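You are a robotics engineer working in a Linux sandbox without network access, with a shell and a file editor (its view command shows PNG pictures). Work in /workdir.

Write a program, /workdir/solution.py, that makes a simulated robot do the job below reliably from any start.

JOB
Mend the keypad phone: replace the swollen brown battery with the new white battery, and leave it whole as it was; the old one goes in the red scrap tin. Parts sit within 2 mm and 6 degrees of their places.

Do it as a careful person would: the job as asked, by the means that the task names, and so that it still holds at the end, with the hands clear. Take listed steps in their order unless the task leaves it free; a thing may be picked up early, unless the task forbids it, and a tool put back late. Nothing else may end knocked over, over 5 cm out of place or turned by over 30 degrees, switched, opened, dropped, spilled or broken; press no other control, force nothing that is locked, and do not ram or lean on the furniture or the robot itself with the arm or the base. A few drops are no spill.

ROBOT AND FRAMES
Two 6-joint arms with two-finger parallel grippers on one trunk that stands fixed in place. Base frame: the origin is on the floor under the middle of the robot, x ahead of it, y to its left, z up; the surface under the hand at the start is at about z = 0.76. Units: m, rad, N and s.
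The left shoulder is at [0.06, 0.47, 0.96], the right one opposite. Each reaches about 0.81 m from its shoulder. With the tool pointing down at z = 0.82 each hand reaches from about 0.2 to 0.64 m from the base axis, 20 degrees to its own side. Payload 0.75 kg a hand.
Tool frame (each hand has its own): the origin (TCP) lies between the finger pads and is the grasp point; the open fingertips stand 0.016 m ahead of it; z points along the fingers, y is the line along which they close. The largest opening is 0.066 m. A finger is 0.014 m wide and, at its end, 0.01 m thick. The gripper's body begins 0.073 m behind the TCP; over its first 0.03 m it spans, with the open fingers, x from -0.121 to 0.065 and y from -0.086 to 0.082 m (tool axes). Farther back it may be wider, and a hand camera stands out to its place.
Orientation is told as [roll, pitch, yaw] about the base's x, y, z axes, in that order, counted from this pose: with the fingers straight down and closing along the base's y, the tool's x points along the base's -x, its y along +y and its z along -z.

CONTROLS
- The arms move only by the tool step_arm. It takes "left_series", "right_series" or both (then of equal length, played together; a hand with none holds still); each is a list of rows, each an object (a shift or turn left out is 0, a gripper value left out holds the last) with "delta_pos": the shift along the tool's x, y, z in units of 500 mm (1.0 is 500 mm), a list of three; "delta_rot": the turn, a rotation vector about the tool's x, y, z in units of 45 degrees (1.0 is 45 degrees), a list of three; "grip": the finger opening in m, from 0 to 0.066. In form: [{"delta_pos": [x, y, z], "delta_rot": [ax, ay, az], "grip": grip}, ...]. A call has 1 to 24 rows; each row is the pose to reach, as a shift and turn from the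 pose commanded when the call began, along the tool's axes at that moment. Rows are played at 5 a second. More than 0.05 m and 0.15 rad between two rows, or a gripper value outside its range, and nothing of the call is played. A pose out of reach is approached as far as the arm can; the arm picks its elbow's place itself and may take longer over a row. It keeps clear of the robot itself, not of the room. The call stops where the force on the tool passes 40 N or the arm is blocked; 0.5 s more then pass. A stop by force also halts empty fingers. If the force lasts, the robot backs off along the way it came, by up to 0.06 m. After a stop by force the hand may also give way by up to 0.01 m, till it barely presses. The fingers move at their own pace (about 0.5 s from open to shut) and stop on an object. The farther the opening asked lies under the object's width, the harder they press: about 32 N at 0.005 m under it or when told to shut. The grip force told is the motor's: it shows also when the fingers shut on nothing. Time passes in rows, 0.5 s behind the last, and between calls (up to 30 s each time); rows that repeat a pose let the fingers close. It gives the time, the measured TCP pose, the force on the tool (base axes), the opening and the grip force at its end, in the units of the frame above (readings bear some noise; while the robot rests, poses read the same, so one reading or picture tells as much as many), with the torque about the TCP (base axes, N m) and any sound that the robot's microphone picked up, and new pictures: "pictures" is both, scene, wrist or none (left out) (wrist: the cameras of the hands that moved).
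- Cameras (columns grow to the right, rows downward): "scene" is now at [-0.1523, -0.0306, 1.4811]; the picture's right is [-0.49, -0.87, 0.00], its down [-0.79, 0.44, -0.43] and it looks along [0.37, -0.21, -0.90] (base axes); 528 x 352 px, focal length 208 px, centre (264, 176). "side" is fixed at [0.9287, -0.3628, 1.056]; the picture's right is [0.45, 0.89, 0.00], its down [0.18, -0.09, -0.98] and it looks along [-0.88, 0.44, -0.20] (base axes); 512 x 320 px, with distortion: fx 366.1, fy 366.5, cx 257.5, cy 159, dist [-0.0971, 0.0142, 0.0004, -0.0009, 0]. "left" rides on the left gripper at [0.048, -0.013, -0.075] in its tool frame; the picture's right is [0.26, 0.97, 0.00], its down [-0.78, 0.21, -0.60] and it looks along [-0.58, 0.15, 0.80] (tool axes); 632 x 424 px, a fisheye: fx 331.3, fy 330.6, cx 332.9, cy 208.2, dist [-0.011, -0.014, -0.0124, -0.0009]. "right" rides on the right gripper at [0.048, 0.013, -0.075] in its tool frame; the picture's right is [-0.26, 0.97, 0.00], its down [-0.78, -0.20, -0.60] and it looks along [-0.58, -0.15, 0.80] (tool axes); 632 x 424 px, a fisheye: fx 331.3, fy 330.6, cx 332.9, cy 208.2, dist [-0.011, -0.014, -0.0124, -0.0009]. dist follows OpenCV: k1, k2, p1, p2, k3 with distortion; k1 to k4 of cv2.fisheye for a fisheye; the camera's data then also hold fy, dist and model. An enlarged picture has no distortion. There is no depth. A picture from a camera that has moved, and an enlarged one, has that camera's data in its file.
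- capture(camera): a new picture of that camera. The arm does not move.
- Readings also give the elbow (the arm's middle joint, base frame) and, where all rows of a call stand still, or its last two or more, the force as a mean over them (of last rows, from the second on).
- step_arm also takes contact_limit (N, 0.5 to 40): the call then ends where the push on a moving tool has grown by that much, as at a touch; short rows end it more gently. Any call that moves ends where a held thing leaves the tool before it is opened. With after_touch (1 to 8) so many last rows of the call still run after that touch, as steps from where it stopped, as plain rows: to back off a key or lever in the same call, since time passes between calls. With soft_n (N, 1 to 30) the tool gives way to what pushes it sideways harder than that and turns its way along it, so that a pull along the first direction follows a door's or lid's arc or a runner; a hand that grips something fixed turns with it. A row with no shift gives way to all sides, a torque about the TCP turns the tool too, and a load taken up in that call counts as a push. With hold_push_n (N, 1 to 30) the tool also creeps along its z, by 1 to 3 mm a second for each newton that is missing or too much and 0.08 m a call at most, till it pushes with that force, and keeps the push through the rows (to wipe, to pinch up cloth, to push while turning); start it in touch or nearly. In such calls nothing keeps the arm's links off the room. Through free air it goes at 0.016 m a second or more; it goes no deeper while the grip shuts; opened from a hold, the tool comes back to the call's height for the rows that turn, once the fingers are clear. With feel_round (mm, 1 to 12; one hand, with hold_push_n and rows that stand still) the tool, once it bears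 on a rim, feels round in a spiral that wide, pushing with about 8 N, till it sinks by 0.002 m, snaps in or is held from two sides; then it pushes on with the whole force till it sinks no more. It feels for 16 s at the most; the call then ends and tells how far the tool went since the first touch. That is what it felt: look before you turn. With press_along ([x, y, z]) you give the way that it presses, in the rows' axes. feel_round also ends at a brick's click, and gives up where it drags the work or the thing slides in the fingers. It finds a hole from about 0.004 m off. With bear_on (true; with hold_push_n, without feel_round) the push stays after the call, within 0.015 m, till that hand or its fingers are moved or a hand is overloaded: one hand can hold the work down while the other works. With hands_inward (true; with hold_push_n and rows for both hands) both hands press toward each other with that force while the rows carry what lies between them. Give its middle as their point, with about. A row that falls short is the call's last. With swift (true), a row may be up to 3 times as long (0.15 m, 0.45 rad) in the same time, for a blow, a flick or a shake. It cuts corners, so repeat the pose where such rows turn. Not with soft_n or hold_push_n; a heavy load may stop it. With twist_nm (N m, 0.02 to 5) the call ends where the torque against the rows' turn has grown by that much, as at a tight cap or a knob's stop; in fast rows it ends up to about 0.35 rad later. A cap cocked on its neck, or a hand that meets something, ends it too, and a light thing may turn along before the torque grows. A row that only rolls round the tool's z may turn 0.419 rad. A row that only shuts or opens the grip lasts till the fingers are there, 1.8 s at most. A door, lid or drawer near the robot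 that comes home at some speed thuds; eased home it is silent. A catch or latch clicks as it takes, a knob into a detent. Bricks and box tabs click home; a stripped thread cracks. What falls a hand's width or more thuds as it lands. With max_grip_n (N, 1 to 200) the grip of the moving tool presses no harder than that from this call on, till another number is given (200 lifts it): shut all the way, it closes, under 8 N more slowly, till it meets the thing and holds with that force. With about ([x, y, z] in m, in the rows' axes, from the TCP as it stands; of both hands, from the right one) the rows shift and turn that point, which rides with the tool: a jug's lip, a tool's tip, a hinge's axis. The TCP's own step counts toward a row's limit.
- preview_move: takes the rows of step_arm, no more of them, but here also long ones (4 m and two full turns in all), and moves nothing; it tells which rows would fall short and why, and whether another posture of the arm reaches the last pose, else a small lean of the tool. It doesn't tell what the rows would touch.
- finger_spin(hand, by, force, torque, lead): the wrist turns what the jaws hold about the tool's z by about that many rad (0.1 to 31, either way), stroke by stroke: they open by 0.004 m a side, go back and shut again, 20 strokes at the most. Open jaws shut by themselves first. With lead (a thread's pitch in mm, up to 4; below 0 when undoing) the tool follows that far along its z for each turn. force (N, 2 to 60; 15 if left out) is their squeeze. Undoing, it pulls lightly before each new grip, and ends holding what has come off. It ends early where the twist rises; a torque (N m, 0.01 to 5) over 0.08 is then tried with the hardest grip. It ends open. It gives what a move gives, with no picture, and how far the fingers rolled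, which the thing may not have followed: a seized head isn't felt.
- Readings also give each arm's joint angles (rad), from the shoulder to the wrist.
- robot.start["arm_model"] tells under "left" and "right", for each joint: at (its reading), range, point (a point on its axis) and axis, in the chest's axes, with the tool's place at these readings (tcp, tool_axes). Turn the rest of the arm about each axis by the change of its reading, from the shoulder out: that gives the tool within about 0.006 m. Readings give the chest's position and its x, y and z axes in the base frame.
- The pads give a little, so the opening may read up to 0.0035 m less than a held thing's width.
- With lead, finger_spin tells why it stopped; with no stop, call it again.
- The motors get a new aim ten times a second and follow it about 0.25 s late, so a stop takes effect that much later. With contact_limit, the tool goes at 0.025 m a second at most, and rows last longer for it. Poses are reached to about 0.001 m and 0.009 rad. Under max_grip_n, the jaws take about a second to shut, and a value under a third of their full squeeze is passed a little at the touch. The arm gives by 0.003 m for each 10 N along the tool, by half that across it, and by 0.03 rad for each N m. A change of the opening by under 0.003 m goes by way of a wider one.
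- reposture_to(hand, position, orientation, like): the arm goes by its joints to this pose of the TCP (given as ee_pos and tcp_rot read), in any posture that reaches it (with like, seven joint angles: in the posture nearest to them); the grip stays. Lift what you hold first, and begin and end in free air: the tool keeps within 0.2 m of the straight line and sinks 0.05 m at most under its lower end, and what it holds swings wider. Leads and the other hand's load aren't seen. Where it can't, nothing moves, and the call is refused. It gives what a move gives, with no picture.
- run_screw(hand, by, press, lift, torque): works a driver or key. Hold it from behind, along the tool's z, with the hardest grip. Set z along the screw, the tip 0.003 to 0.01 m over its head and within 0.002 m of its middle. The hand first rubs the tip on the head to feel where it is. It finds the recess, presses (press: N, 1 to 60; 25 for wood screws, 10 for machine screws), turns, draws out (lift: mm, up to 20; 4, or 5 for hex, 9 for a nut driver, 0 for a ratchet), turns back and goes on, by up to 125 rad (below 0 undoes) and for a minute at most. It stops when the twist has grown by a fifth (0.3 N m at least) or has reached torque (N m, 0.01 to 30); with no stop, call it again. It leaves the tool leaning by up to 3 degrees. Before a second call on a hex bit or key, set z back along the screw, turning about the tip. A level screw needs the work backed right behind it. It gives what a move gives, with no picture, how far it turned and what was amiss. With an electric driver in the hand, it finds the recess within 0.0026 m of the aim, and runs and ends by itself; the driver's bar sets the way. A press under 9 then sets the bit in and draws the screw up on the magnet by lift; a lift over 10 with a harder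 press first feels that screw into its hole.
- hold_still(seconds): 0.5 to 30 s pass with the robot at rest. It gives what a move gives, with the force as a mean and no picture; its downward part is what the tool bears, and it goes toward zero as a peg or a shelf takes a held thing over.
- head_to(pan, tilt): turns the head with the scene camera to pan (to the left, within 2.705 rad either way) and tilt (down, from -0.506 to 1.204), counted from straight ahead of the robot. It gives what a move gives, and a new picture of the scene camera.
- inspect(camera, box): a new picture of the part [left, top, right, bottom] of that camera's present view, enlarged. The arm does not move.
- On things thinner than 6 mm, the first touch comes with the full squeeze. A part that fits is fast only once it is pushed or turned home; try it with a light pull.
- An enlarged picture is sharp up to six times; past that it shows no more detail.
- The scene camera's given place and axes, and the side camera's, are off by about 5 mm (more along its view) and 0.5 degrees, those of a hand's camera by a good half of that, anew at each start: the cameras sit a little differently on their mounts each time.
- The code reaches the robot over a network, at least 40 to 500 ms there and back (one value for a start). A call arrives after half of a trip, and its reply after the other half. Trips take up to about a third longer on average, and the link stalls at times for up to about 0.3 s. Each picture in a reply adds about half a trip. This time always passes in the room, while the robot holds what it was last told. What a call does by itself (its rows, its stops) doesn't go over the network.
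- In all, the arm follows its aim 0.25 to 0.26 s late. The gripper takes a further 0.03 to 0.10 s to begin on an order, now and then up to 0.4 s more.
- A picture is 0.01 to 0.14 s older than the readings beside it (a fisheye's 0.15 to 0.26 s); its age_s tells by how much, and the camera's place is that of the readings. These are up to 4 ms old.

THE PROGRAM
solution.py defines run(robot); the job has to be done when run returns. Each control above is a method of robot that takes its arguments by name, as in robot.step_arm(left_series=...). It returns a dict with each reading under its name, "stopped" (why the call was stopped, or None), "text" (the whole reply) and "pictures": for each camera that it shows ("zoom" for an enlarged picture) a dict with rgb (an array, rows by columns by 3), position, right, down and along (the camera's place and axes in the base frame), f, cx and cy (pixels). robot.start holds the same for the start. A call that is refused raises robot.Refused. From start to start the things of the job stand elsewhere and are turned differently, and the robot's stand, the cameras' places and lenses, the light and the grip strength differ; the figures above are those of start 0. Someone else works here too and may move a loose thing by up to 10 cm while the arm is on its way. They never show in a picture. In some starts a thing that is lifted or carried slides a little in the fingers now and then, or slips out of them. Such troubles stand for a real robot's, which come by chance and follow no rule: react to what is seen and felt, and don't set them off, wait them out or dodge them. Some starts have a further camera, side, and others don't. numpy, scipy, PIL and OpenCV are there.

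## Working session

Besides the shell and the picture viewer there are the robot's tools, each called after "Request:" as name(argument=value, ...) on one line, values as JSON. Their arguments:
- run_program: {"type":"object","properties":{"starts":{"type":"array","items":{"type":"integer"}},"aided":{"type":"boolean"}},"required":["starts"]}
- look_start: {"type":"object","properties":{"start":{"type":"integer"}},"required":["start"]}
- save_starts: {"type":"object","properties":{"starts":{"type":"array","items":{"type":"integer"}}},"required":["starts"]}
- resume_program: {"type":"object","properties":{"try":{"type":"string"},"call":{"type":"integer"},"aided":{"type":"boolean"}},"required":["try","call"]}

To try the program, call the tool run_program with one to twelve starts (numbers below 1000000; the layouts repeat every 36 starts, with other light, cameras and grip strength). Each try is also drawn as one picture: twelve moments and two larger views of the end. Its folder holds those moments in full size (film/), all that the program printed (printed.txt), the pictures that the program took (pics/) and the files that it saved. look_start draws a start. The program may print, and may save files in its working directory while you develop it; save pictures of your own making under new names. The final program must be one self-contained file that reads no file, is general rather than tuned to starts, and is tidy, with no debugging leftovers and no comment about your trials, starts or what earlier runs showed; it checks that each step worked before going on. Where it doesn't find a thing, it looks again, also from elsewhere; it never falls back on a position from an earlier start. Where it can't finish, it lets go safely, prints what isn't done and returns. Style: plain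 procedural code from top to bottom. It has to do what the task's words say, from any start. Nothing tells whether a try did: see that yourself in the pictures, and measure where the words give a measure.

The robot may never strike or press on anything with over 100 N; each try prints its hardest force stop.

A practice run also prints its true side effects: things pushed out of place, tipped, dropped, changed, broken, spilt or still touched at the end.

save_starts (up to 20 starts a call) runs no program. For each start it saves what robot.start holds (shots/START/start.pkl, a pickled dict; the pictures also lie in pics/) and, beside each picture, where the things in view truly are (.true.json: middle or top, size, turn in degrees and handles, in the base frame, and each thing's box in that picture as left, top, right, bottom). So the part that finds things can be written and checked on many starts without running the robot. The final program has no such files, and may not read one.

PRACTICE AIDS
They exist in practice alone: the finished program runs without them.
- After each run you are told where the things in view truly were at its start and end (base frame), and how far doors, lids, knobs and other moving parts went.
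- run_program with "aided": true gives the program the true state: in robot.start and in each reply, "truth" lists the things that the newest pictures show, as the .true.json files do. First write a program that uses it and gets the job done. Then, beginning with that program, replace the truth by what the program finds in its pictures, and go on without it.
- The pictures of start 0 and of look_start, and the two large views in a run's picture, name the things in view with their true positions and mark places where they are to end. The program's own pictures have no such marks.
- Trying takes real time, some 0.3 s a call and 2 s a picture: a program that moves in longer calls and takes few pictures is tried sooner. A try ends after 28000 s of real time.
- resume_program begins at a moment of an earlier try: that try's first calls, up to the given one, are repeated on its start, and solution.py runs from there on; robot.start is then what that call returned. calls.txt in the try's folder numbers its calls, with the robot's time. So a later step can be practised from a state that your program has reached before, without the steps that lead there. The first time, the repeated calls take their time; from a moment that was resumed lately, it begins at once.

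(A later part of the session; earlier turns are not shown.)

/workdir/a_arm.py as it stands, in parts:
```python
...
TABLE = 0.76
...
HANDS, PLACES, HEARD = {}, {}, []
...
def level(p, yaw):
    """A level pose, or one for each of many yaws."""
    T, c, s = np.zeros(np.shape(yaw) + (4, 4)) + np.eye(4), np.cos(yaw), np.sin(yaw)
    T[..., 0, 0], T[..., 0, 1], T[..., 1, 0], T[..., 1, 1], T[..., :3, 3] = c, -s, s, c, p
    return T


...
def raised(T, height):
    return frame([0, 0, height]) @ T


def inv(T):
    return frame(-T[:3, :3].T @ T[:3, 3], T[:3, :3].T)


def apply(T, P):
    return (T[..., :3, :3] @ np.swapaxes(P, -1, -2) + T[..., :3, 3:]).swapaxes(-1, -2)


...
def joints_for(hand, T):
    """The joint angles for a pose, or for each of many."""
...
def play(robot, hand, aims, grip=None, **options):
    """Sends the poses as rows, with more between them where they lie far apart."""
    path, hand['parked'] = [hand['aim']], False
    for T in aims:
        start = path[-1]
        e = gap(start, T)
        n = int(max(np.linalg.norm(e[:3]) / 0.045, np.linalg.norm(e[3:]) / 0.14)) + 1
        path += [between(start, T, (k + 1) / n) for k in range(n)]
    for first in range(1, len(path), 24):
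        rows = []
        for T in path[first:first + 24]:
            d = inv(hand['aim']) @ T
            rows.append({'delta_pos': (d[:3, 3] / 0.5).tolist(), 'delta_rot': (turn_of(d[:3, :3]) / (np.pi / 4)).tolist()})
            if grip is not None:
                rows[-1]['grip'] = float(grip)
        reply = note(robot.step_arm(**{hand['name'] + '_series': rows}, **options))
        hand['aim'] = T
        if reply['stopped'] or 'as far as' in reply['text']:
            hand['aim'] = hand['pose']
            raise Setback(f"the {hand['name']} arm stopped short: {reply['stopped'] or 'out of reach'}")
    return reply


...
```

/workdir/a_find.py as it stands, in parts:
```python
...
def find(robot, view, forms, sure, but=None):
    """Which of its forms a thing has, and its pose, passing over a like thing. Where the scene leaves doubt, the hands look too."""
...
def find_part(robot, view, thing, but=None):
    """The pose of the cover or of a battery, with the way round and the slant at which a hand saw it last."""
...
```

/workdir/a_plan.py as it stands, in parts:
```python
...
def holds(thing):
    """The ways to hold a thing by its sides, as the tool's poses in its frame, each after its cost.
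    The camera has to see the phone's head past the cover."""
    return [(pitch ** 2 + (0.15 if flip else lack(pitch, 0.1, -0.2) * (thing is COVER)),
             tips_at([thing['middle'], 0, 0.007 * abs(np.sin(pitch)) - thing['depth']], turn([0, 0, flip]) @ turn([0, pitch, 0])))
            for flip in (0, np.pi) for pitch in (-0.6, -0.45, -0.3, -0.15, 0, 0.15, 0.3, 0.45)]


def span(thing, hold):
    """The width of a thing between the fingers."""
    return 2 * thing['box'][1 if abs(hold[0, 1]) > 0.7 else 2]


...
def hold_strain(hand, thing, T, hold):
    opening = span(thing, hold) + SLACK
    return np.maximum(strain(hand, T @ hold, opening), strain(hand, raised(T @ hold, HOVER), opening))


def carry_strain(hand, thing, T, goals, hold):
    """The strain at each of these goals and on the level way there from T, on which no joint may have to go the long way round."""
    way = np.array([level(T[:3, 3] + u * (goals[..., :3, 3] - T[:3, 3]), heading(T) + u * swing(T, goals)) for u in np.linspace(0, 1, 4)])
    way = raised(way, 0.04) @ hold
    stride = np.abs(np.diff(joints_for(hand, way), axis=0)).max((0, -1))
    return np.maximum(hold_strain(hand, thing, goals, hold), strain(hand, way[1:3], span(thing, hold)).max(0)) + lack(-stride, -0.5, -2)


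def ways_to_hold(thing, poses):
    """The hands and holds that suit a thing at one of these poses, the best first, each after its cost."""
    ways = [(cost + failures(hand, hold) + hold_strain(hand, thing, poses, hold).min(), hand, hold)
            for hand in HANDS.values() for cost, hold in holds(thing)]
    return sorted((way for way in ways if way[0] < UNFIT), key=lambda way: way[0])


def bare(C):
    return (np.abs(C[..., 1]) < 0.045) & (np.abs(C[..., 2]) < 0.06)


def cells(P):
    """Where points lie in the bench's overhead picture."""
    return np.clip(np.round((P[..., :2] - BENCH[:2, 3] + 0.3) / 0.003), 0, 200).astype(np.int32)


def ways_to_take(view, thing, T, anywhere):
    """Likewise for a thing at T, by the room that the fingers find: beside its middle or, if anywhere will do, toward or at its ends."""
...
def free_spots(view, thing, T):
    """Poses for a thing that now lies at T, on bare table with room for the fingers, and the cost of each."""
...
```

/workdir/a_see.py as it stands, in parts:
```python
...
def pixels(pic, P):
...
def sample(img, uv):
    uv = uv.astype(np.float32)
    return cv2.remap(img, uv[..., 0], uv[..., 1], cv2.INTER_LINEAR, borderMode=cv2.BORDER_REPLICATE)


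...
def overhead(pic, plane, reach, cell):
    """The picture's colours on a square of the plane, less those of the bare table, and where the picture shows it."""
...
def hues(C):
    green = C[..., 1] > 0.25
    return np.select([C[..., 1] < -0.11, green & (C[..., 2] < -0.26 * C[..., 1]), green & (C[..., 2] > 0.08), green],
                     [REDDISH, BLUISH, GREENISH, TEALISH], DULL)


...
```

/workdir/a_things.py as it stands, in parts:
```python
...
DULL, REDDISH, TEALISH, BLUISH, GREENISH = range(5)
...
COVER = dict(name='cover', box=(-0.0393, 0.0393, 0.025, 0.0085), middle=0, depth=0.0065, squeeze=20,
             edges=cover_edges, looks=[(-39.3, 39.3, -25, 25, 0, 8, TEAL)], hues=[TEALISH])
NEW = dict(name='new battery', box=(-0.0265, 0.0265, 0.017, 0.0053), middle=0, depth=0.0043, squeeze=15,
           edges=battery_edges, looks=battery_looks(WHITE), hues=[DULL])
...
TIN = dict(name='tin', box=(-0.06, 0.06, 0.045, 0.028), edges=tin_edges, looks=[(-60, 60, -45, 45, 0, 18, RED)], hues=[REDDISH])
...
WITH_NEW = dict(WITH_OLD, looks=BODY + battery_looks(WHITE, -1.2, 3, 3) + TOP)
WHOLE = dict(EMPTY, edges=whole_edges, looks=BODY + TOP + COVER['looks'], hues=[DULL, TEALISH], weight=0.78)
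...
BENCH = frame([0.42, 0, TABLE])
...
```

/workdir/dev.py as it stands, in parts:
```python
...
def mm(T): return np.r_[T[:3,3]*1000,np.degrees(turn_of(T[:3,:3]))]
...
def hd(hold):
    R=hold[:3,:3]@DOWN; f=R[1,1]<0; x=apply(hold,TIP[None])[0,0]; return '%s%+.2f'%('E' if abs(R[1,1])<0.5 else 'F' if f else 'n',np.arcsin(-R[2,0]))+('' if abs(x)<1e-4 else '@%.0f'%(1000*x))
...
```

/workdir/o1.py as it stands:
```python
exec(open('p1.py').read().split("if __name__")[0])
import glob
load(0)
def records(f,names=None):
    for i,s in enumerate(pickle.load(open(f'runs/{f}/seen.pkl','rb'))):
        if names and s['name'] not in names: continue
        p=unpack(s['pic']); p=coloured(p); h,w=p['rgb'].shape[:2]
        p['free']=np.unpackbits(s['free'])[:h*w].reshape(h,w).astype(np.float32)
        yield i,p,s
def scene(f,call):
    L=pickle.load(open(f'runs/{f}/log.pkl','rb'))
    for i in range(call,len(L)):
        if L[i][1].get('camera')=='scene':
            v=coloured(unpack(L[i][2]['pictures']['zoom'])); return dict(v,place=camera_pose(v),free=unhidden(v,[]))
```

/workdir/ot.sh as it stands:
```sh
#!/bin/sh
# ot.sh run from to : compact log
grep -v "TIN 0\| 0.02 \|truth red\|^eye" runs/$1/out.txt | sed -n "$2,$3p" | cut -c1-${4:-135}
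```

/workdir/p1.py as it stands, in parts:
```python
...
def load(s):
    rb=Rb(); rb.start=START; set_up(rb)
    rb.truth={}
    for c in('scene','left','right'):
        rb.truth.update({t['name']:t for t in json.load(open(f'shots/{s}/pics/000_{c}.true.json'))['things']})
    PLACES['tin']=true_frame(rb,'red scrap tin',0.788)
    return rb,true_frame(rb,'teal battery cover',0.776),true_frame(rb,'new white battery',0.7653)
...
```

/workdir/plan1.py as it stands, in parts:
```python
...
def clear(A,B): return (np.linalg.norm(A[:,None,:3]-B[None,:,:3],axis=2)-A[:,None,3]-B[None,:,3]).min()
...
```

View /workdir/pics/m.png

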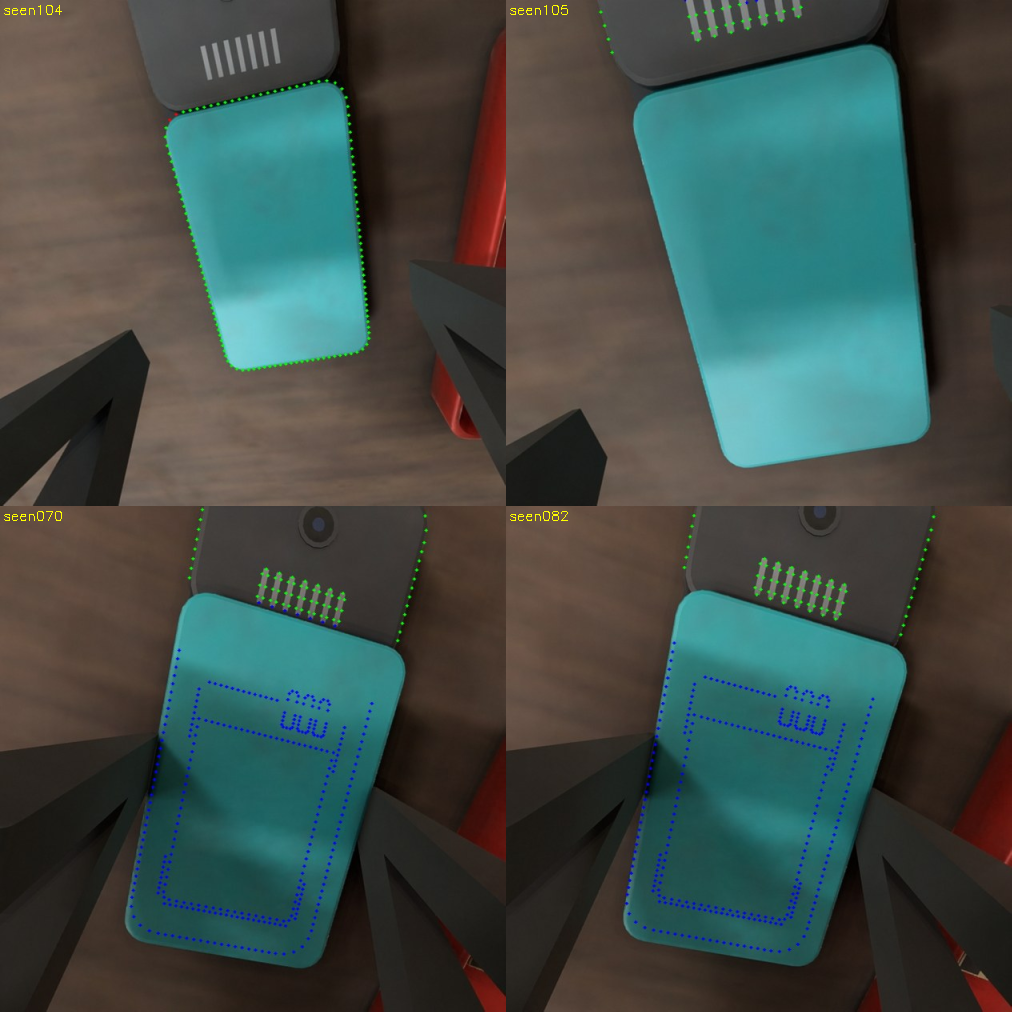

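```bash
cd /workdir; for r in 033_start4 033_start6 033_start12 033_start13 032_start1 032_start18 034_start2 034_start3 034_start12; do echo "== $r"; grep "^[a-zS]\|heard\|plan \|left the tool" runs/$r/out.txt | grep -v "^eye" | cut -c1-110 | head -42 | awk '{printf "%s ; ", $0} END {print ""}' | sed 's/  */ /g; s/np.float64//g; s/step_arm //g'; done
```

```text
== 033_start4
open_phone call 0 ; plan opening 1.403 ; plan shift 0.602 [365. -15. -22.5] ; call 17 heard: pop ; open_phone call 27 ; plan opening 0.515 ; call 48 heard: snap ; call 51 heard: pop ; open_phone call 69 ; scrap_old_battery call 74 ; plan old battery direct 0.047 right n-0.15 stop 0.276 right n-0.15 ; scrap_old_battery call 98 ; put_phone_back call 103 ; plan phone direct 0.147 right n-0.15 stop 0.312 right n-0.15 ; put_phone_back call 126 ; fit_new_battery call 131 ; plan new battery direct 0.481 left n-0.45 stop 0.468 left n+0.15 ; fit_new_battery call 173 ; plan new battery direct 0.036 right n-0.15 stop 0.318 right n-0.15 ; close_phone call 181 ; plan cover direct 0.614 left n-0.45 stop 0.539 left n-0.15 ; SETBACK the cover does not go into its place ; close_phone call 229 ; plan cover direct 0.146 right n-0.15 stop 0.534 left n-0.15 ; call 264 heard: snap ; close_phone call 266 ; 
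== 033_start6
open_phone call 0 ; plan opening 52.423 ; plan shift 0.632 [335. -60. -19.5] ; open_phone call 26 ; plan opening 0.384 ; call 50 heard: pop ; open_phone call 67 ; scrap_old_battery call 72 ; plan old battery direct 0.0 right n-0.00 stop 0.362 right n-0.00 ; scrap_old_battery call 96 ; put_phone_back call 101 ; plan phone direct 0.37 right n-0.00 stop 0.448 right n-0.00 ; put_phone_back call 122 ; fit_new_battery call 127 ; plan new battery direct 1.294 right n-0.45 stop 0.252 left n-0.00 ; fit_new_battery call 149 ; plan new battery direct 0.012 right n-0.00 stop 0.489 right n-0.15 ; fit_new_battery call 178 ; plan new battery direct 0.0 right n-0.00 stop 0.186 right n-0.00 ; close_phone call 186 ; plan cover direct 0.156 right n+0.30 stop 0.456 right n+0.30 ; call 213 heard: snap ; close_phone call 215 ; 
== 033_start12
open_phone call 0 ; plan opening 100 ; plan shift 1.415 [410. -30. 69.] ; open_phone call 27 ; plan opening 0.373 ; call 57 heard: pop ; open_phone call 72 ; open_phone call 104 ; scrap_old_battery call 109 ; plan old battery direct 1.014 right n-0.45 stop 1.906 right n-0.45 ; scrap_old_battery call 133 ; put_phone_back call 139 ; plan phone direct 1.433 right n-0.30 stop 1.377 right n-0.45 ; put_phone_back call 162 ; fit_new_battery call 167 ; plan new battery direct 0.0 right n-0.00 stop 0.509 right n-0.15 ; SETBACK the fingers do not get down to the new battery ; fit_new_battery call 187 ; plan new battery direct 0.0 right n-0.00 stop 0.482 right n-0.30 ; SETBACK the right arm stopped short: stopped in row 8 (right hand): the force on the tool passed its limit at ; fit_new_battery call 209 ; plan new battery direct 0.0 right n-0.00 stop 0.499 right n-0.15 ; SETBACK the new battery is not where it was ; fit_new_battery call 220 ; plan new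 battery direct 0.022 right n-0.15 stop 0.637 right n-0.15 ; SETBACK the right arm stopped short: stopped in row 4 (right hand): the force on the tool passed its limit at ; fit_new_battery call 234 ; plan new battery direct 0.022 right n-0.15 stop 0.735 right n-0.15 ; fit_new_battery call 265 ; plan new battery direct 0.0 right n-0.00 stop 0.246 right n-0.15 ; close_phone call 273 ; plan cover direct 0.022 right n-0.15 stop 0.487 right n-0.30 ; close_phone call 304 ; call 319 heard: snap | stops so far: 2, the hardest at 45 N ; 
== 033_start13
open_phone call 0 ; plan opening 100 ; plan shift 0.991 [350. -0. -90.] ; open_phone call 27 ; plan opening 0.37 ; call 53 heard: pop ; open_phone call 69 ; scrap_old_battery call 74 ; plan old battery direct 0.034 right n+0.15 stop 0.811 right n+0.15 ; scrap_old_battery call 103 ; put_phone_back call 109 ; plan phone direct 0.229 left n-0.30 stop 0.306 left n-0.15 ; call 125 stopped in row 14 (left hand): the held thing left the tool; the commanded pose is now th ; SETBACK the left arm stopped short: stopped in row 14 (left hand): the held thing left the tool; the commanded ; put_phone_back call 125 ; plan phone direct 0.482 left n-0.45 stop 1.043 left n-0.45 ; put_phone_back call 153 ; fit_new_battery call 158 ; plan new battery direct 0.184 left n-0.30 stop 0.335 left n-0.00 ; fit_new_battery call 188 ; plan new battery direct 0.22 left n-0.45 stop 0.57 left n-0.30 ; close_phone call 196 ; plan cover direct 0.199 left n-0.30 stop 0.436 left n-0.00 ; call 246 heard: snap ; close_phone call 248 ; 
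== 032_start1
open_phone call 0 ; plan opening 100 ; plan shift 0.511 [380. 75. 30.] ; call 27 heard: pop ; open_phone call 28 ; plan opening 0.384 ; open_phone call 67 ; scrap_old_battery call 72 ; plan old battery direct 0.39 right n-0.45 stop 0.199 left n-0.00 ; scrap_old_battery call 99 ; fit_new_battery call 104 ; plan new battery direct 0.231 right n-0.45 stop 0.238 right n-0.00 ; SETBACK the new battery does not go into its place ; fit_new_battery call 140 ; plan new battery direct 0.052 left n+0.15 stop 0.233 right n-0.00 ; fit_new_battery call 178 ; plan new battery direct 0.0 left n-0.00 stop 0.185 left n-0.00 ; close_phone call 186 ; plan cover direct 0.0 left n-0.00 stop 0.24 left n-0.00 ; call 212 heard: snap ; close_phone call 214 ; put_phone_back call 232 ; plan phone direct 0.0 left n-0.00 stop 0.014 left n-0.00 ; call 248 heard: pop ; put_phone_back call 258 ; 
== 032_start18
open_phone call 0 ; plan opening 0.56 ; call 27 heard: pop ; open_phone call 41 ; scrap_old_battery call 46 ; plan old battery direct 0.0 right n-0.00 stop 0.288 right n-0.00 ; scrap_old_battery call 70 ; fit_new_battery call 75 ; plan new battery direct 0.023 left n-0.15 stop 0.179 left n-0.00 ; fit_new_battery call 102 ; plan new battery direct 0.0 right n-0.00 stop 0.372 right n-0.00 ; close_phone call 110 ; plan cover direct 0.025 left n-0.15 stop 0.229 left n-0.00 ; call 138 heard: snap ; close_phone call 140 ; put_phone_back call 158 ; 
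== 034_start2
open_phone call 0 ; plan opening 100 ; plan shift 0.428 [380. -45. -36.] ; open_phone call 27 ; plan opening 0.357 ; call 53 heard: pop ; open_phone call 68 ; scrap_old_battery call 74 ; plan old battery stop 1.338 right n-0.00 [275. -45. -17.01] ('direct', (1.12), 'right', 'n-0. ; scrap_old_battery call 98 ; fit_new_battery call 103 ; plan new battery stop 0.723 left F-0.00 [275. -15. 118.5] ('direct', (108.02), 'left', 'F+0.45' ; fit_new_battery call 126 ; plan new battery stop 0.618 right n-0.15 [ 485. -150. 73.36] ('direct', (0.16), 'right', 'n ; SETBACK the new battery is not where it was ; fit_new_battery call 138 ; plan new battery stop 0.74 right F+0.15 [ 275. -0. -150.] ('direct', (0.35), 'right', 'n+0.15') ; fit_new_battery call 166 ; plan phone stop 0.141 right n-0.00@15 [380. -45. -39.49] ('direct', (0.08), 'right', 'n-0.15@ ; fit_new_battery call 196 ; close_phone call 206 ; plan cover stop 1.01 left n-0.00 [ 275. -15. -107.83] ('direct', (0.89), 'left', 'F+0.45') ; close_phone call 239 ; call 257 heard: snap ; 
== 034_start3
open_phone call 0 ; plan opening 0.933 ; plan shift 1.317 [425. -15. 76.5] ; call 36 heard: pop ; open_phone call 53 ; scrap_old_battery call 59 ; plan old battery stop 1.582 right n-0.15 [ 500. -210. -35.75] ('direct', (1.24), 'right', 'n ; scrap_old_battery call 84 ; fit_new_battery call 89 ; plan new battery stop 1.724 left E-0.30 [365. -15. 39.] ('direct', (2.13), 'left', 'n-0.45') ; call 103 stopped in row 10 (left hand): the held thing left the tool; the commanded pose is now th ; SETBACK the left arm stopped short: stopped in row 10 (left hand): the held thing left the tool; the commanded ; fit_new_battery call 103 ; plan new battery stop 1.719 left n-0.30 [365. -15. -5.04] ('direct', (1.17), 'left', 'n-0.45 ; SETBACK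 the fingers do not get down to the new battery ; fit_new_battery call 121 ; plan new battery stop 1.788 left n-0.15 [350. -15. -5.14] ('direct', (1.53), 'left', 'n-0.45 ; fit_new_battery call 160 ; close_phone call 168 ; plan cover stop 1.356 left F+0.30 [545. 150. 12.] ('direct', (0.59), 'left', 'F+0.45') ; close_phone call 199 ; call 218 heard: snap ; 
== 034_start12
open_phone call 0 ; plan opening 100 ; plan shift 1.415 [410. -30. 69.] ; open_phone call 29 ; plan opening 0.4 ; call 55 heard: pop ; open_phone call 70 ; scrap_old_battery call 75 ; plan old battery stop 2.657 right n-0.15 [335. -45. 94.5] ('direct', (1.98), 'right', 'n-0.15' ; scrap_old_battery call 99 ; fit_new_battery call 104 ; plan new battery stop 0.868 right n-0.00 [275. -30. 9.] ('direct', (0.04), 'right', 'n-0.15') ; fit_new_battery call 140 ; plan phone stop 1.1 right n-0.30@15 [410. -30. 49.5] ('direct', (0.94), 'right', 'n-0.15@15') ; fit_new_battery call 173 ; close_phone call 181 ; plan cover stop 2.029 right F+0.45 [425. -60. 100.23] ('direct', (215.35), 'right', 'F+0.45') ; close_phone call 213 ; plan cover stop 3.024 right F+0.30 [515. -75. 82.5] ('direct', (0.7), 'right', 'n-0.00') ; SETBACK the cover is out of reach ; close_phone call 218 ; plan cover stop 3.301 right F+0.30 [515. -75. 82.5] ('direct', (0.98), 'right', 'n-0.00') ; SETBACK the cover is out of reach ; close_phone call 220 ; plan cover stop 2.341 right n+0.15 [ 515. -75. -165.] ('direct', (0.42), 'right', 'n-0.00') ; SETBACK the cover is out of reach ; close_phone call 222 ; plan cover stop 2.352 right n+0.15 [ 515. -75. -165.] ('direct', (0.42), 'right', 'n-0.00') ; SETBACK the cover is out of reach ; close_phone call 224 ; plan cover stop 2.349 right n+0.15 [ 515. -75. -165.] ('direct', (0.42), 'right', 'n-0.00') ; SETBACK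 the cover is out of reach ; close_phone call 226 ; plan cover stop 2.346 right n+0.15 [ 515. -75. -165.] ('direct', (0.42), 'right', 'n-0.00') ; SETBACK the cover is out of reach ; close_phone call 228 ; plan cover stop 2.343 right n+0.15 [ 515. -75. -165.] ('direct', (0.42), 'right', 'n-0.00') ; SETBACK the cover is out of reach ; close_phone call 230 ; plan cover stop 2.351 right n+0.15 [ 515. -75. -165.] ('direct', (0.42), 'right', 'n-0.00') ; SETBACK the cover is out of reach ; close_phone call 232 ; 
```

```bash
cd /workdir; grep -n "close_phone call" runs/034_start12/out.txt | head -3; ./ot.sh 034_start12 140 215 150
```

```text
223:close_phone call 181
255:close_phone call 213
271:close_phone call 218
   seen 58 call 154 WITH_NEW 0.744 d [ 1.02 -2.25  1.68  0.48 -0.22  0.03]
   close right 0.028 [-1.96  1.84 -0.19 -0.14 -0.63  0.11]
   seen 60 call 156 WITH_NEW 0.745 d [-0.83 -1.59 -0.22  0.4   0.03 -0.16]
   close right 0.014 [-0.47  2.4   2.91  0.2  -0.43  0.3 ]
   seen 61 call 158 WITH_NEW 0.687 d [ 0.92 -1.5   1.29  0.24 -0.24 -0.07]
   seen 62 call 158 WITH_NEW 0.698 d [ 0.14 -1.49  1.32  0.24 -0.54 -0.06]
   close right 0 [-1.06 -1.06  2.13 -0.08 -0.14  0.08]
   seen 63 call 160 WITH_NEW 0.698 d [-1.45 -0.33 -0.48  0.07 -0.16 -0.01]
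   seen 64 call 160 WITH_NEW 0.719 d [-0.62 -0.32 -0.56  0.01  0.12 -0.06]
   close right (0.016, 0) [-0.69  1.23  0.95 -0.34  0.14 -0.1 ]
   seen 65 call 163 WITH_NEW 0.754 d [-1.58 -0.29 -0.59  0.87 -0.01  0.2 ]
   seen 66 call 163 WITH_NEW 0.75 d [-0.76 -0.28 -0.73  0.7   0.22  0.14]
   lags [-5.37 -0.08 -2.23 -2.14 -3.36  0.95  0.14  4.1 ] height 0.437
fit_new_battery call 173
      truth black keypad phone [0.469, -0.175, 0.768] 30.0 0
      truth new white battery [0.452, -0.185, 0.77] 31.0 0
      truth teal battery cover [0.511, -0.036, 0.764] 77.0 0
      truth swollen brown battery [0.308, -0.141, 0.767] 0.0 0
   spy EMPTY 0.28 0.754 [ 458.81 -190.06   30.  ]
   spy WITH_NEW 0.28 0.908 [ 458.31 -189.19   30.  ]
   seen 67 call 180 other 0.986 d [-6.58  6.6   2.4   4.95  1.82 -5.06]
   seen 68 call 181 other 0.982 d [-0.06 -0.08 -0.06  0.03  0.01 -0.01]
   seen 69 call 181 other 1.0 d [ 0.26 -0.01 -0.17  0.4  -0.52  0.54]
   sits [ 0.26 -0.01 -0.17  0.4  -0.52  0.54] 0.982 1.0
close_phone call 181
      truth black keypad phone [0.469, -0.175, 0.768] 30.0 0
      truth new white battery [0.452, -0.185, 0.77] 31.0 0
      truth teal battery cover [0.511, -0.036, 0.764] 77.0 0
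      truth swollen brown battery [0.308, -0.141, 0.767] 0.0 0
   spy WITH_NEW 0.28 0.908 [ 458.31 -189.19   30.  ]
   spy WHOLE 0.28 0.86 [512.6  -40.49  78.  ]
   spy COVER 0.28 0.963 [518.18 -40.26  75.  ]
   plan cover stop 2.029 right F+0.45 [425.   -60.   100.23] ('direct', np.float64(215.35), 'right', 'F+0.45')
   seen 70 call 188 COVER 0.992 d [-2.13  2.76  7.28  6.18 -2.24 -4.51]
   seen 71 call 190 COVER 0.968 d [ 0.68 -2.28  1.09  0.05 -0.16 -0.13]
   close right 0.028 [-0.29 -0.06  0.13 -0.06 -0.23 -0.37]
   seen 72 call 192 COVER 1.0 d [-0.39 -0.24 -0.31  0.1  -0.15  0.1 ]
   close right 0.014 [ 0.12  1.31  0.98 -0.08 -0.29 -0.12]
   seen 73 call 194 COVER 1.0 d [-1.49 -2.69 -0.37  0.11  0.15 -0.35]
   close right 0 [-2.36  0.97 -0.97 -0.06  0.1   0.26]
   seen 74 call 196 COVER 0.992 d [ 0.4  -0.35  0.74 -0.04 -0.08  0.05]
   close right (0.016, 0) [-0.95 -1.69 -1.13 -0.14  0.05  0.14]
   seen 75 call 198 COVER 0.984 d [ 0.97  0.66  1.06 -0.08 -0.18  0.09]
   close right (0.016, 0) [ 2.07 -1.85  0.87 -0.05  0.17 -0.29]
   seen 76 call 200 COVER 1.0 d [-0.73 -0.56 -0.49 -0.02  0.09 -0.06]
   close right (0.016, 0) [ 0.26  0.69 -1.16  0.09 -0.1   0.14]
   seen 77 call 202 COVER 1.0 d [-0.    0.9  -0.8   0.09  0.09  0.07]
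   close right (0.016, 0) [-0.77 -0.44 -0.49 -0.1   0.46 -0.07]
   seen 78 call 205 COVER 0.96 d [ 0.56  0.05  0.58 -0.28 -0.09  0.17]
   lags [-2.37  0.8  -0.39  0.72  2.94  6.69] height 1.672
close_phone call 213
      truth black keypad phone [0.469, -0.175, 0.768] 30.0 0
      truth new white battery [0.452, -0.185, 0.77] 31.0 0
      truth teal battery cover [0.415, -0.053, 0.764] 106.0 0
      truth swollen brown battery [0.308, -0.141, 0.767] 0.0 0
   spy WITH_NEW 0.28 0.908 [ 458.31 -189.19   30.  ]
   spy WHOLE 0.28 0.855 [417.4  -55.98 105.  ]
   spy COVER 0.28 0.961 [421.84 -56.11 105.  ]
   plan cover stop 3.024 right F+0.30 [515.  -75.   82.5] ('direct', np.float64(0.7), 'right', 'n-0.00')
SETBACK the cover is out of reach
close_phone call 218
      truth black keypad phone [0.469, -0.175, 0.768] 30.0 0
      truth new white battery [0.452, -0.185, 0.77] 31.0 0
      truth teal battery cover [0.415, -0.053, 0.764] 106.0 0
      truth swollen brown battery [0.308, -0.141, 0.767] 0.0 0
   spy WITH_NEW 0.28 0.908 [ 458.31 -189.19   30.  ]
   spy WHOLE 0.28 0.856 [417.4  -55.98 105.  ]
   spy COVER 0.28 0.96 [421.84 -56.11 105.  ]
   plan cover stop 3.301 right F+0.30 [515.  -75.   82.5] ('direct', np.float64(0.98), 'right', 'n-0.00')
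SETBACK the cover is out of reach
close_phone call 220
      truth black keypad phone [0.469, -0.175, 0.768] 30.0 0
      truth new white battery [0.452, -0.185, 0.77] 31.0 0
      truth teal battery cover [0.415, -0.053, 0.764] 106.0 0
      truth swollen brown battery [0.308, -0.141, 0.767] 0.0 0
   spy WITH_NEW 0.28 0.908 [ 458.31 -189.19   30.  ]
```

```bash
cd /workdir; export OMP_NUM_THREADS=1; cat > v5.py <<'E'
exec(open('o1.py').read())
OUT=sys.stdout
f='034_start12'
VW=pickle.load(open(f'runs/{f}/views.pkl','rb'))
c,P=[v for v in VW if v[0]>=213][0]; print(c,{k:mm(v)[[0,1,5]] for k,v in P.items()})
view=scene(f,213); PLACES.clear(); PLACES.update(P)
find(None,view,[TIN],0.4)
form,phone=find(None,view,[WITH_NEW,WHOLE],0.55); cover=find_part(None,view,COVER)
print([(round(c,2),h['name'],hd(k)) for c,h,k in ways_to_hold(COVER,phone)])
print([(round(c,2),h['name'],hd(k)) for c,h,k in ways_to_take(view,COVER,cover,False)])
h=HANDS['right']; hold=holds(COVER)[4][1]
spots,costs=free_spots(view,COVER,phone); print(len(spots))
s=carry_strain(h,COVER,phone,spots,hold); print(np.sort(s)[:10]); print(joints_for(h,phone@hold),h['limits'].T)
print(np.sort(hold_strain(h,COVER,spots,hold))[:10])
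cv2.imwrite('pics/m.png',view['rgb'][...,::-1])
E
python3 v5.py
```

```text
218 {'tin': array([ 312.91, -149.  ,   90.  ]), 'phone': array([ 458.31, -189.19,   30.  ]), 'home': array([ 460.27, -192.52,   24.  ]), 'cover': array([424.11, -57.26, 100.64]), 'new battery': array([406.37, -25.49,  67.8 ]), 'old battery': array([ 315.28, -146.  ,   -0.04])}
   spy TIN 0.02 0.645 [ 313.25 -148.87  -90.  ]
   spy TIN 0.28 0.643 [ 312.91 -149.     90.  ]
   spy WITH_NEW 0.02 0.907 [ 458.5  -189.08   30.  ]
   spy WITH_NEW 0.28 0.908 [ 458.31 -189.19   30.  ]
   spy WHOLE 0.02 0.611 [ 457.94 -188.25   30.  ]
   spy WHOLE 0.28 0.855 [417.4  -55.98 105.  ]
   spy COVER 0.02 0.958 [421.82 -56.06 106.65]
   spy COVER 0.28 0.961 [421.84 -56.11 105.  ]
[(np.float64(0.02), 'right', 'n+0.15'), (np.float64(0.11), 'right', 'n-0.00'), (np.float64(0.16), 'right', 'n+0.30'), (np.float64(0.72), 'right', 'n-0.15'), (np.float64(1.2), 'right', 'n+0.45')]
[(np.float64(0.7), 'right', 'n-0.00'), (np.float64(0.73), 'right', 'F+0.15'), (np.float64(0.74), 'right', 'F-0.00'), (np.float64(0.78), 'right', 'n+0.15'), (np.float64(0.8), 'right', 'F+0.30'), (np.float64(0.83), 'left', 'n+0.45'), (np.float64(0.93), 'right', 'F-0.15'), (np.float64(0.94), 'right', 'F+0.45'), (np.float64(0.98), 'left', 'F-0.45'), (np.float64(1.27), 'right', 'n-0.15'), (np.float64(1.39), 'left', 'F-0.60'), (np.float64(1.53), 'left', 'n+0.30'), (np.float64(1.68), 'left', 'F-0.30'), (np.float64(1.73), 'right', 'n+0.30'), (np.float64(1.88), 'right', 'F-0.30')]
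3026
[101.95 101.98 204.15 204.15 204.15 204.15 204.15 204.15 204.15 204.15]
[0.61 0.69 1.47 0.   0.98 0.09] [[-3.05 -1.82  0.03 -3.05 -1.83 -3.05]
 [ 3.05  1.22  3.11  3.05  2.2   3.05]]
[101.95 101.95 204.15 204.15 204.15 204.15 204.15 204.15 204.15 204.15]
```

View /workdir/pics/m.png

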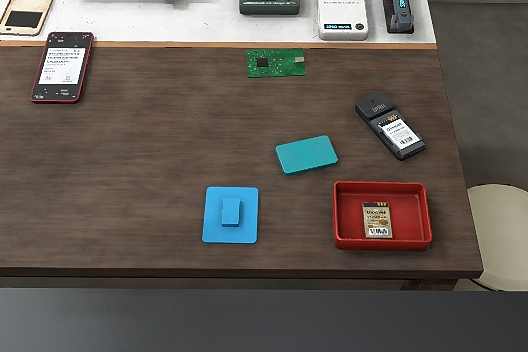

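```bash
cd /workdir; a=$(grep -n "fit_new_battery call 89" runs/034_start3/out.txt | cut -d: -f1); sed -n "$a,+100p" runs/034_start3/out.txt | grep -v "TIN 0\| 0.02 \|truth red\|truth sw\|truth teal" | cut -c1-150
```

```text
fit_new_battery call 89
      truth black keypad phone [0.475, -0.07, 0.768] -35.0 0
      truth new white battery [0.531, 0.109, 0.765] 39.0 8
   spy EMPTY 0.28 0.796 [453.98 -54.4  -36.  ]
   spy WITH_NEW 0.28 0.779 [453.89 -55.08 -33.  ]
   spy NEW 0.28 0.819 [530.42 113.    39.  ]
   plan new battery stop 1.724 left E-0.30 [365. -15.  39.] ('direct', np.float64(2.13), 'left', 'n-0.45')
   seen 26 call 93 NEW 0.993 d [-1.82 -1.97 -4.8  -4.37 -2.39 -4.63]
   seen 27 call 95 NEW 0.993 d [-2.79 -1.81 -1.28  0.14  0.16 -0.17]
   close left 0.028 [-0.65  3.89 -0.2   0.12 -0.09  0.45]
   seen 28 call 97 NEW 0.973 d [ 0.53 -1.06  0.85 -0.02  0.12  0.07]
   close left 0.014 [-0.32  0.95  2.01  0.07 -0.12  0.13]
   seen 29 call 99 NEW 0.959 d [-0.89 -0.56 -0.95  0.06  0.19 -0.08]
   close left 0 [ 0.04  0.87  1.28  0.09 -0.05  0.14]
   seen 30 call 101 NEW 0.925 d [-0.49 -0.77  0.84 -0.09  0.07  0.01]
   close left (0.016, 0) [ 0.43 -0.89 -0.42 -0.15 -0.19  0.02]
   call 103 step_arm stopped in row 10 (left hand): the held thing left the tool; the commanded pose is now the measured one
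SETBACK the left arm stopped short: stopped in row 10 (left hand): the held thing left the tool; the commanded pose is now the measured one
fit_new_battery call 103
      truth black keypad phone [0.475, -0.07, 0.768] -35.0 0
      truth new white battery [0.529, 0.11, 0.765] 40.0 7
   spy EMPTY 0.28 0.797 [453.98 -54.4  -36.  ]
   spy WITH_NEW 0.28 0.779 [453.89 -55.08 -33.  ]
   spy NEW 0.28 0.814 [528.15 113.71  39.  ]
   plan new battery stop 1.719 left n-0.30 [365.   -15.    -5.04] ('direct', np.float64(1.17), 'left', 'n-0.45')
   seen 31 call 111 EMPTY 0.91 d [ 7.25 11.62 -7.53  4.78  2.7  -4.1 ]
   seen 32 call 113 NEW 0.993 d [-2.7  -0.94  2.17  0.44 -1.25 -3.08]
   seen 33 call 115 NEW 1.0 d [-1.54 -1.55  0.3   0.13  0.14 -0.01]
   close left 0.028 [ 2.42  1.77  3.12  0.29 -0.2  -0.14]
   seen 34 call 117 NEW 0.993 d [-0.48 -1.41 -0.6   0.05  0.08 -0.05]
   close left 0.014 [ 0.31 -0.16 -1.69  0.14 -0.02 -0.15]
   seen 35 call 119 NEW 1.0 d [ 0.07 -0.1   0.44  0.01  0.05 -0.02]
   close left 0 [ 2.39 -1.53  5.39 -0.61 -0.55  0.4 ]
   seen 36 call 121 NEW 0.993 d [ 0.22 -0.03 -0.2   0.08 -0.02 -0.  ]
   close left (0.016, 0) [ 0.35  0.43  4.04 -0.15 -0.16  0.11]
SETBACK the fingers do not get down to the new battery
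fit_new_battery call 121
      truth black keypad phone [0.475, -0.07, 0.768] -35.0 0
      truth new white battery [0.529, 0.11, 0.765] 40.0 7
   spy EMPTY 0.28 0.796 [453.98 -54.4  -36.  ]
   spy WITH_NEW 0.28 0.778 [453.89 -55.08 -33.  ]
   spy NEW 0.28 0.814 [528.15 113.71  39.  ]
   plan new battery stop 1.788 left n-0.15 [350.   -15.    -5.14] ('direct', np.float64(1.53), 'left', 'n-0.45')
   seen 37 call 128 EMPTY 0.921 d [ 7.07 11.19 -7.38  4.75  2.75 -3.11]
   seen 38 call 130 NEW 0.993 d [-2.43 -1.53  1.91 -0.2   0.01 -2.89]
   seen 39 call 132 NEW 0.993 d [-1.58 -0.85 -0.55  0.08  0.05 -0.04]
   close left 0.028 [-0.41  1.94  0.23  0.26  0.17  0.01]
   seen 40 call 134 NEW 0.978 d [-0.38 -1.91  0.32 -0.07  0.08 -0.11]
   close left 0.014 [-0.96  1.71 -0.88  0.16  0.13  0.11]
   seen 41 call 136 NEW 0.971 d [-0.32 -1.06  0.78 -0.18  0.05  0.05]
   close left 0 [ 0.57 -0.33  2.02  0.   -0.12 -0.08]
   seen 42 call 138 NEW 0.942 d [-0.17  0.61 -1.22  0.09  0.01 -0.02]
   close left (0.016, 0) [-0.25 -0.39  0.91  0.22  0.08 -0.43]
   seen 43 call 141 NEW 0.963 d [ 0.25  0.11 -0.77 -0.22  0.06 -0.19]
   seen 44 call 143 NEW 0.591 d [-4.02 -0.02  0.39 -0.07 -1.3  -0.2 ]
   seen 45 call 143 NEW 0.664 d [-0.38 -0.08 -2.7   0.35 -4.07  0.29]
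   seen 46 call 145 NEW 0.899 d [ 3.94  0.05 -0.96  0.15  0.1   0.29]
   seen 47 call 145 EMPTY 0.878 d [ 1.69 -3.45 -0.22  0.14 -0.09 -0.06]
   close left (0.025500000000000002, 0.0115) [ 3.46  1.49 -6.89  0.19  0.26  0.59]
   seen 48 call 147 NEW 0.835 d [ 0.    0.03  0.12  0.06 -1.29  0.  ]
   seen 49 call 147 EMPTY 0.842 d [ 0.22  0.12  1.13  0.03 -0.06  0.03]
   close left (0.025500000000000002, 0.0115) [-1.04  0.9   0.   -0.52 -0.9   0.13]
   seen 50 call 149 NEW 0.917 d [ 0.03 -0.02 -0.03  0.04 -0.06 -0.02]
   seen 51 call 149 EMPTY 0.882 d [-0.03  0.17  0.62 -0.04 -0.08  0.05]
   seated [ 1.99 -0.64  5.47 -0.06 -0.56  0.05]
   seen 54 call 151 EMPTY 0.824 d [-0.8   1.18 -1.09 -0.18  0.22  0.16]
   close left (0.025500000000000002, 0.0115) [ 2.9  -2.23  3.75 -0.16 -0.48 -0.09]
   seen 55 call 153 NEW 0.826 d [ 0.01 -0.   -0.03 -0.04 -0.05 -0.02]
   seen 56 call 153 EMPTY 0.83 d [ 0.28 -0.28  0.83  0.11 -0.06 -0.03]
   close left (0.025500000000000002, 0.0115) [-0.74  1.63 -0.87  0.25  0.31  0.34]
   seen 58 call 155 EMPTY 0.855 d [-0.62 -0.53 -0.55  0.04 -0.08  0.08]
   seated [ 1.72 -0.12  3.41 -0.15 -0.5  -0.17]
   seen 60 call 157 EMPTY 0.868 d [-0.19  0.27  0.75 -0.06  0.04  0.02]
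```

```bash
cd /workdir; export OMP_NUM_THREADS=1; cat > v6.py <<'E'
exec(open('o1.py').read())
log=lambda *a:None
ims=[]
for f,c in (('034_start3',89),('034_start2',103),('034_start12',104),('034_start4',106)):
    view=scene(f,c); PLACES.clear()
    find(None,view,[TIN],0.4); T=find_part(None,view,NEW)
    C = overhead(view, raised(BENCH, T[2, 3] - TABLE), 0.3, 0.003)[0]
    taken = ~bare(C) & (hues(C) != BLUISH)
    s=np.arange(-100,101)*0.003; x,y=np.meshgrid(s,s)
    rgb=sample(view['rgb'],pixels(view,apply(inv(view['place'])@raised(BENCH, T[2, 3] - TABLE),np.dstack([x,y,0*x]))))
    m=rgb.copy(); m[taken]=m[taken]*0.4+np.array([150,150,0])
    for site in (np.eye(4),level([0,0,0],np.pi/2)):
        fingers = [[[x, side * (span(NEW, site) / 2 + y), 0] for x in (-0.006, 0, 0.006) for y in (0.008, 0.012, 0.016)] for side in (-1, 1)]
        at=cells(apply(T@site,np.array(fingers))); m[at[...,1],at[...,0]]=(255,0,255); print(f,taken[at[...,1],at[...,0]].mean(1))
    k=cells(T[:3,3]); a=np.clip(k-35,0,130)
    ims.append(np.vstack([cv2.resize(v[a[1]:a[1]+70,a[0]:a[0]+70],None,fx=5,fy=5,interpolation=0) for v in(rgb,m)]))
cv2.imwrite('pics/m.png',np.hstack(ims)[...,::-1])
E
python3 v6.py; grep -h "spy EMPTY 0.28\|spy WITH_OLD 0.28\|^scrap" runs/034_start*/out.txt | awk '/^scrap/{printf "\n%s: ",$3; n=0; next} n<2 {printf "%s %s  ", $2,$4; n++}'
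```

```text
034_start3 [0.22 0.  ]
034_start3 [0. 0.]
034_start2 [0. 0.]
034_start2 [0. 0.]
034_start12 [0. 0.]
034_start12 [0. 0.]
034_start4 [0. 0.]
034_start4 [0. 0.]
WITH_OLD 0.514  WITH_OLD 0.52  
75: WITH_OLD 0.862  EMPTY 0.694  
99: WITH_OLD 0.754  EMPTY 0.88  
74: WITH_OLD 0.864  EMPTY 0.716  
98: WITH_OLD 0.765  EMPTY 0.875  
59: WITH_OLD 0.797  EMPTY 0.676  
84: WITH_OLD 0.724  EMPTY 0.796  
76: WITH_OLD 0.86  EMPTY 0.702  
101: WITH_OLD 0.73  EMPTY 0.872  
```

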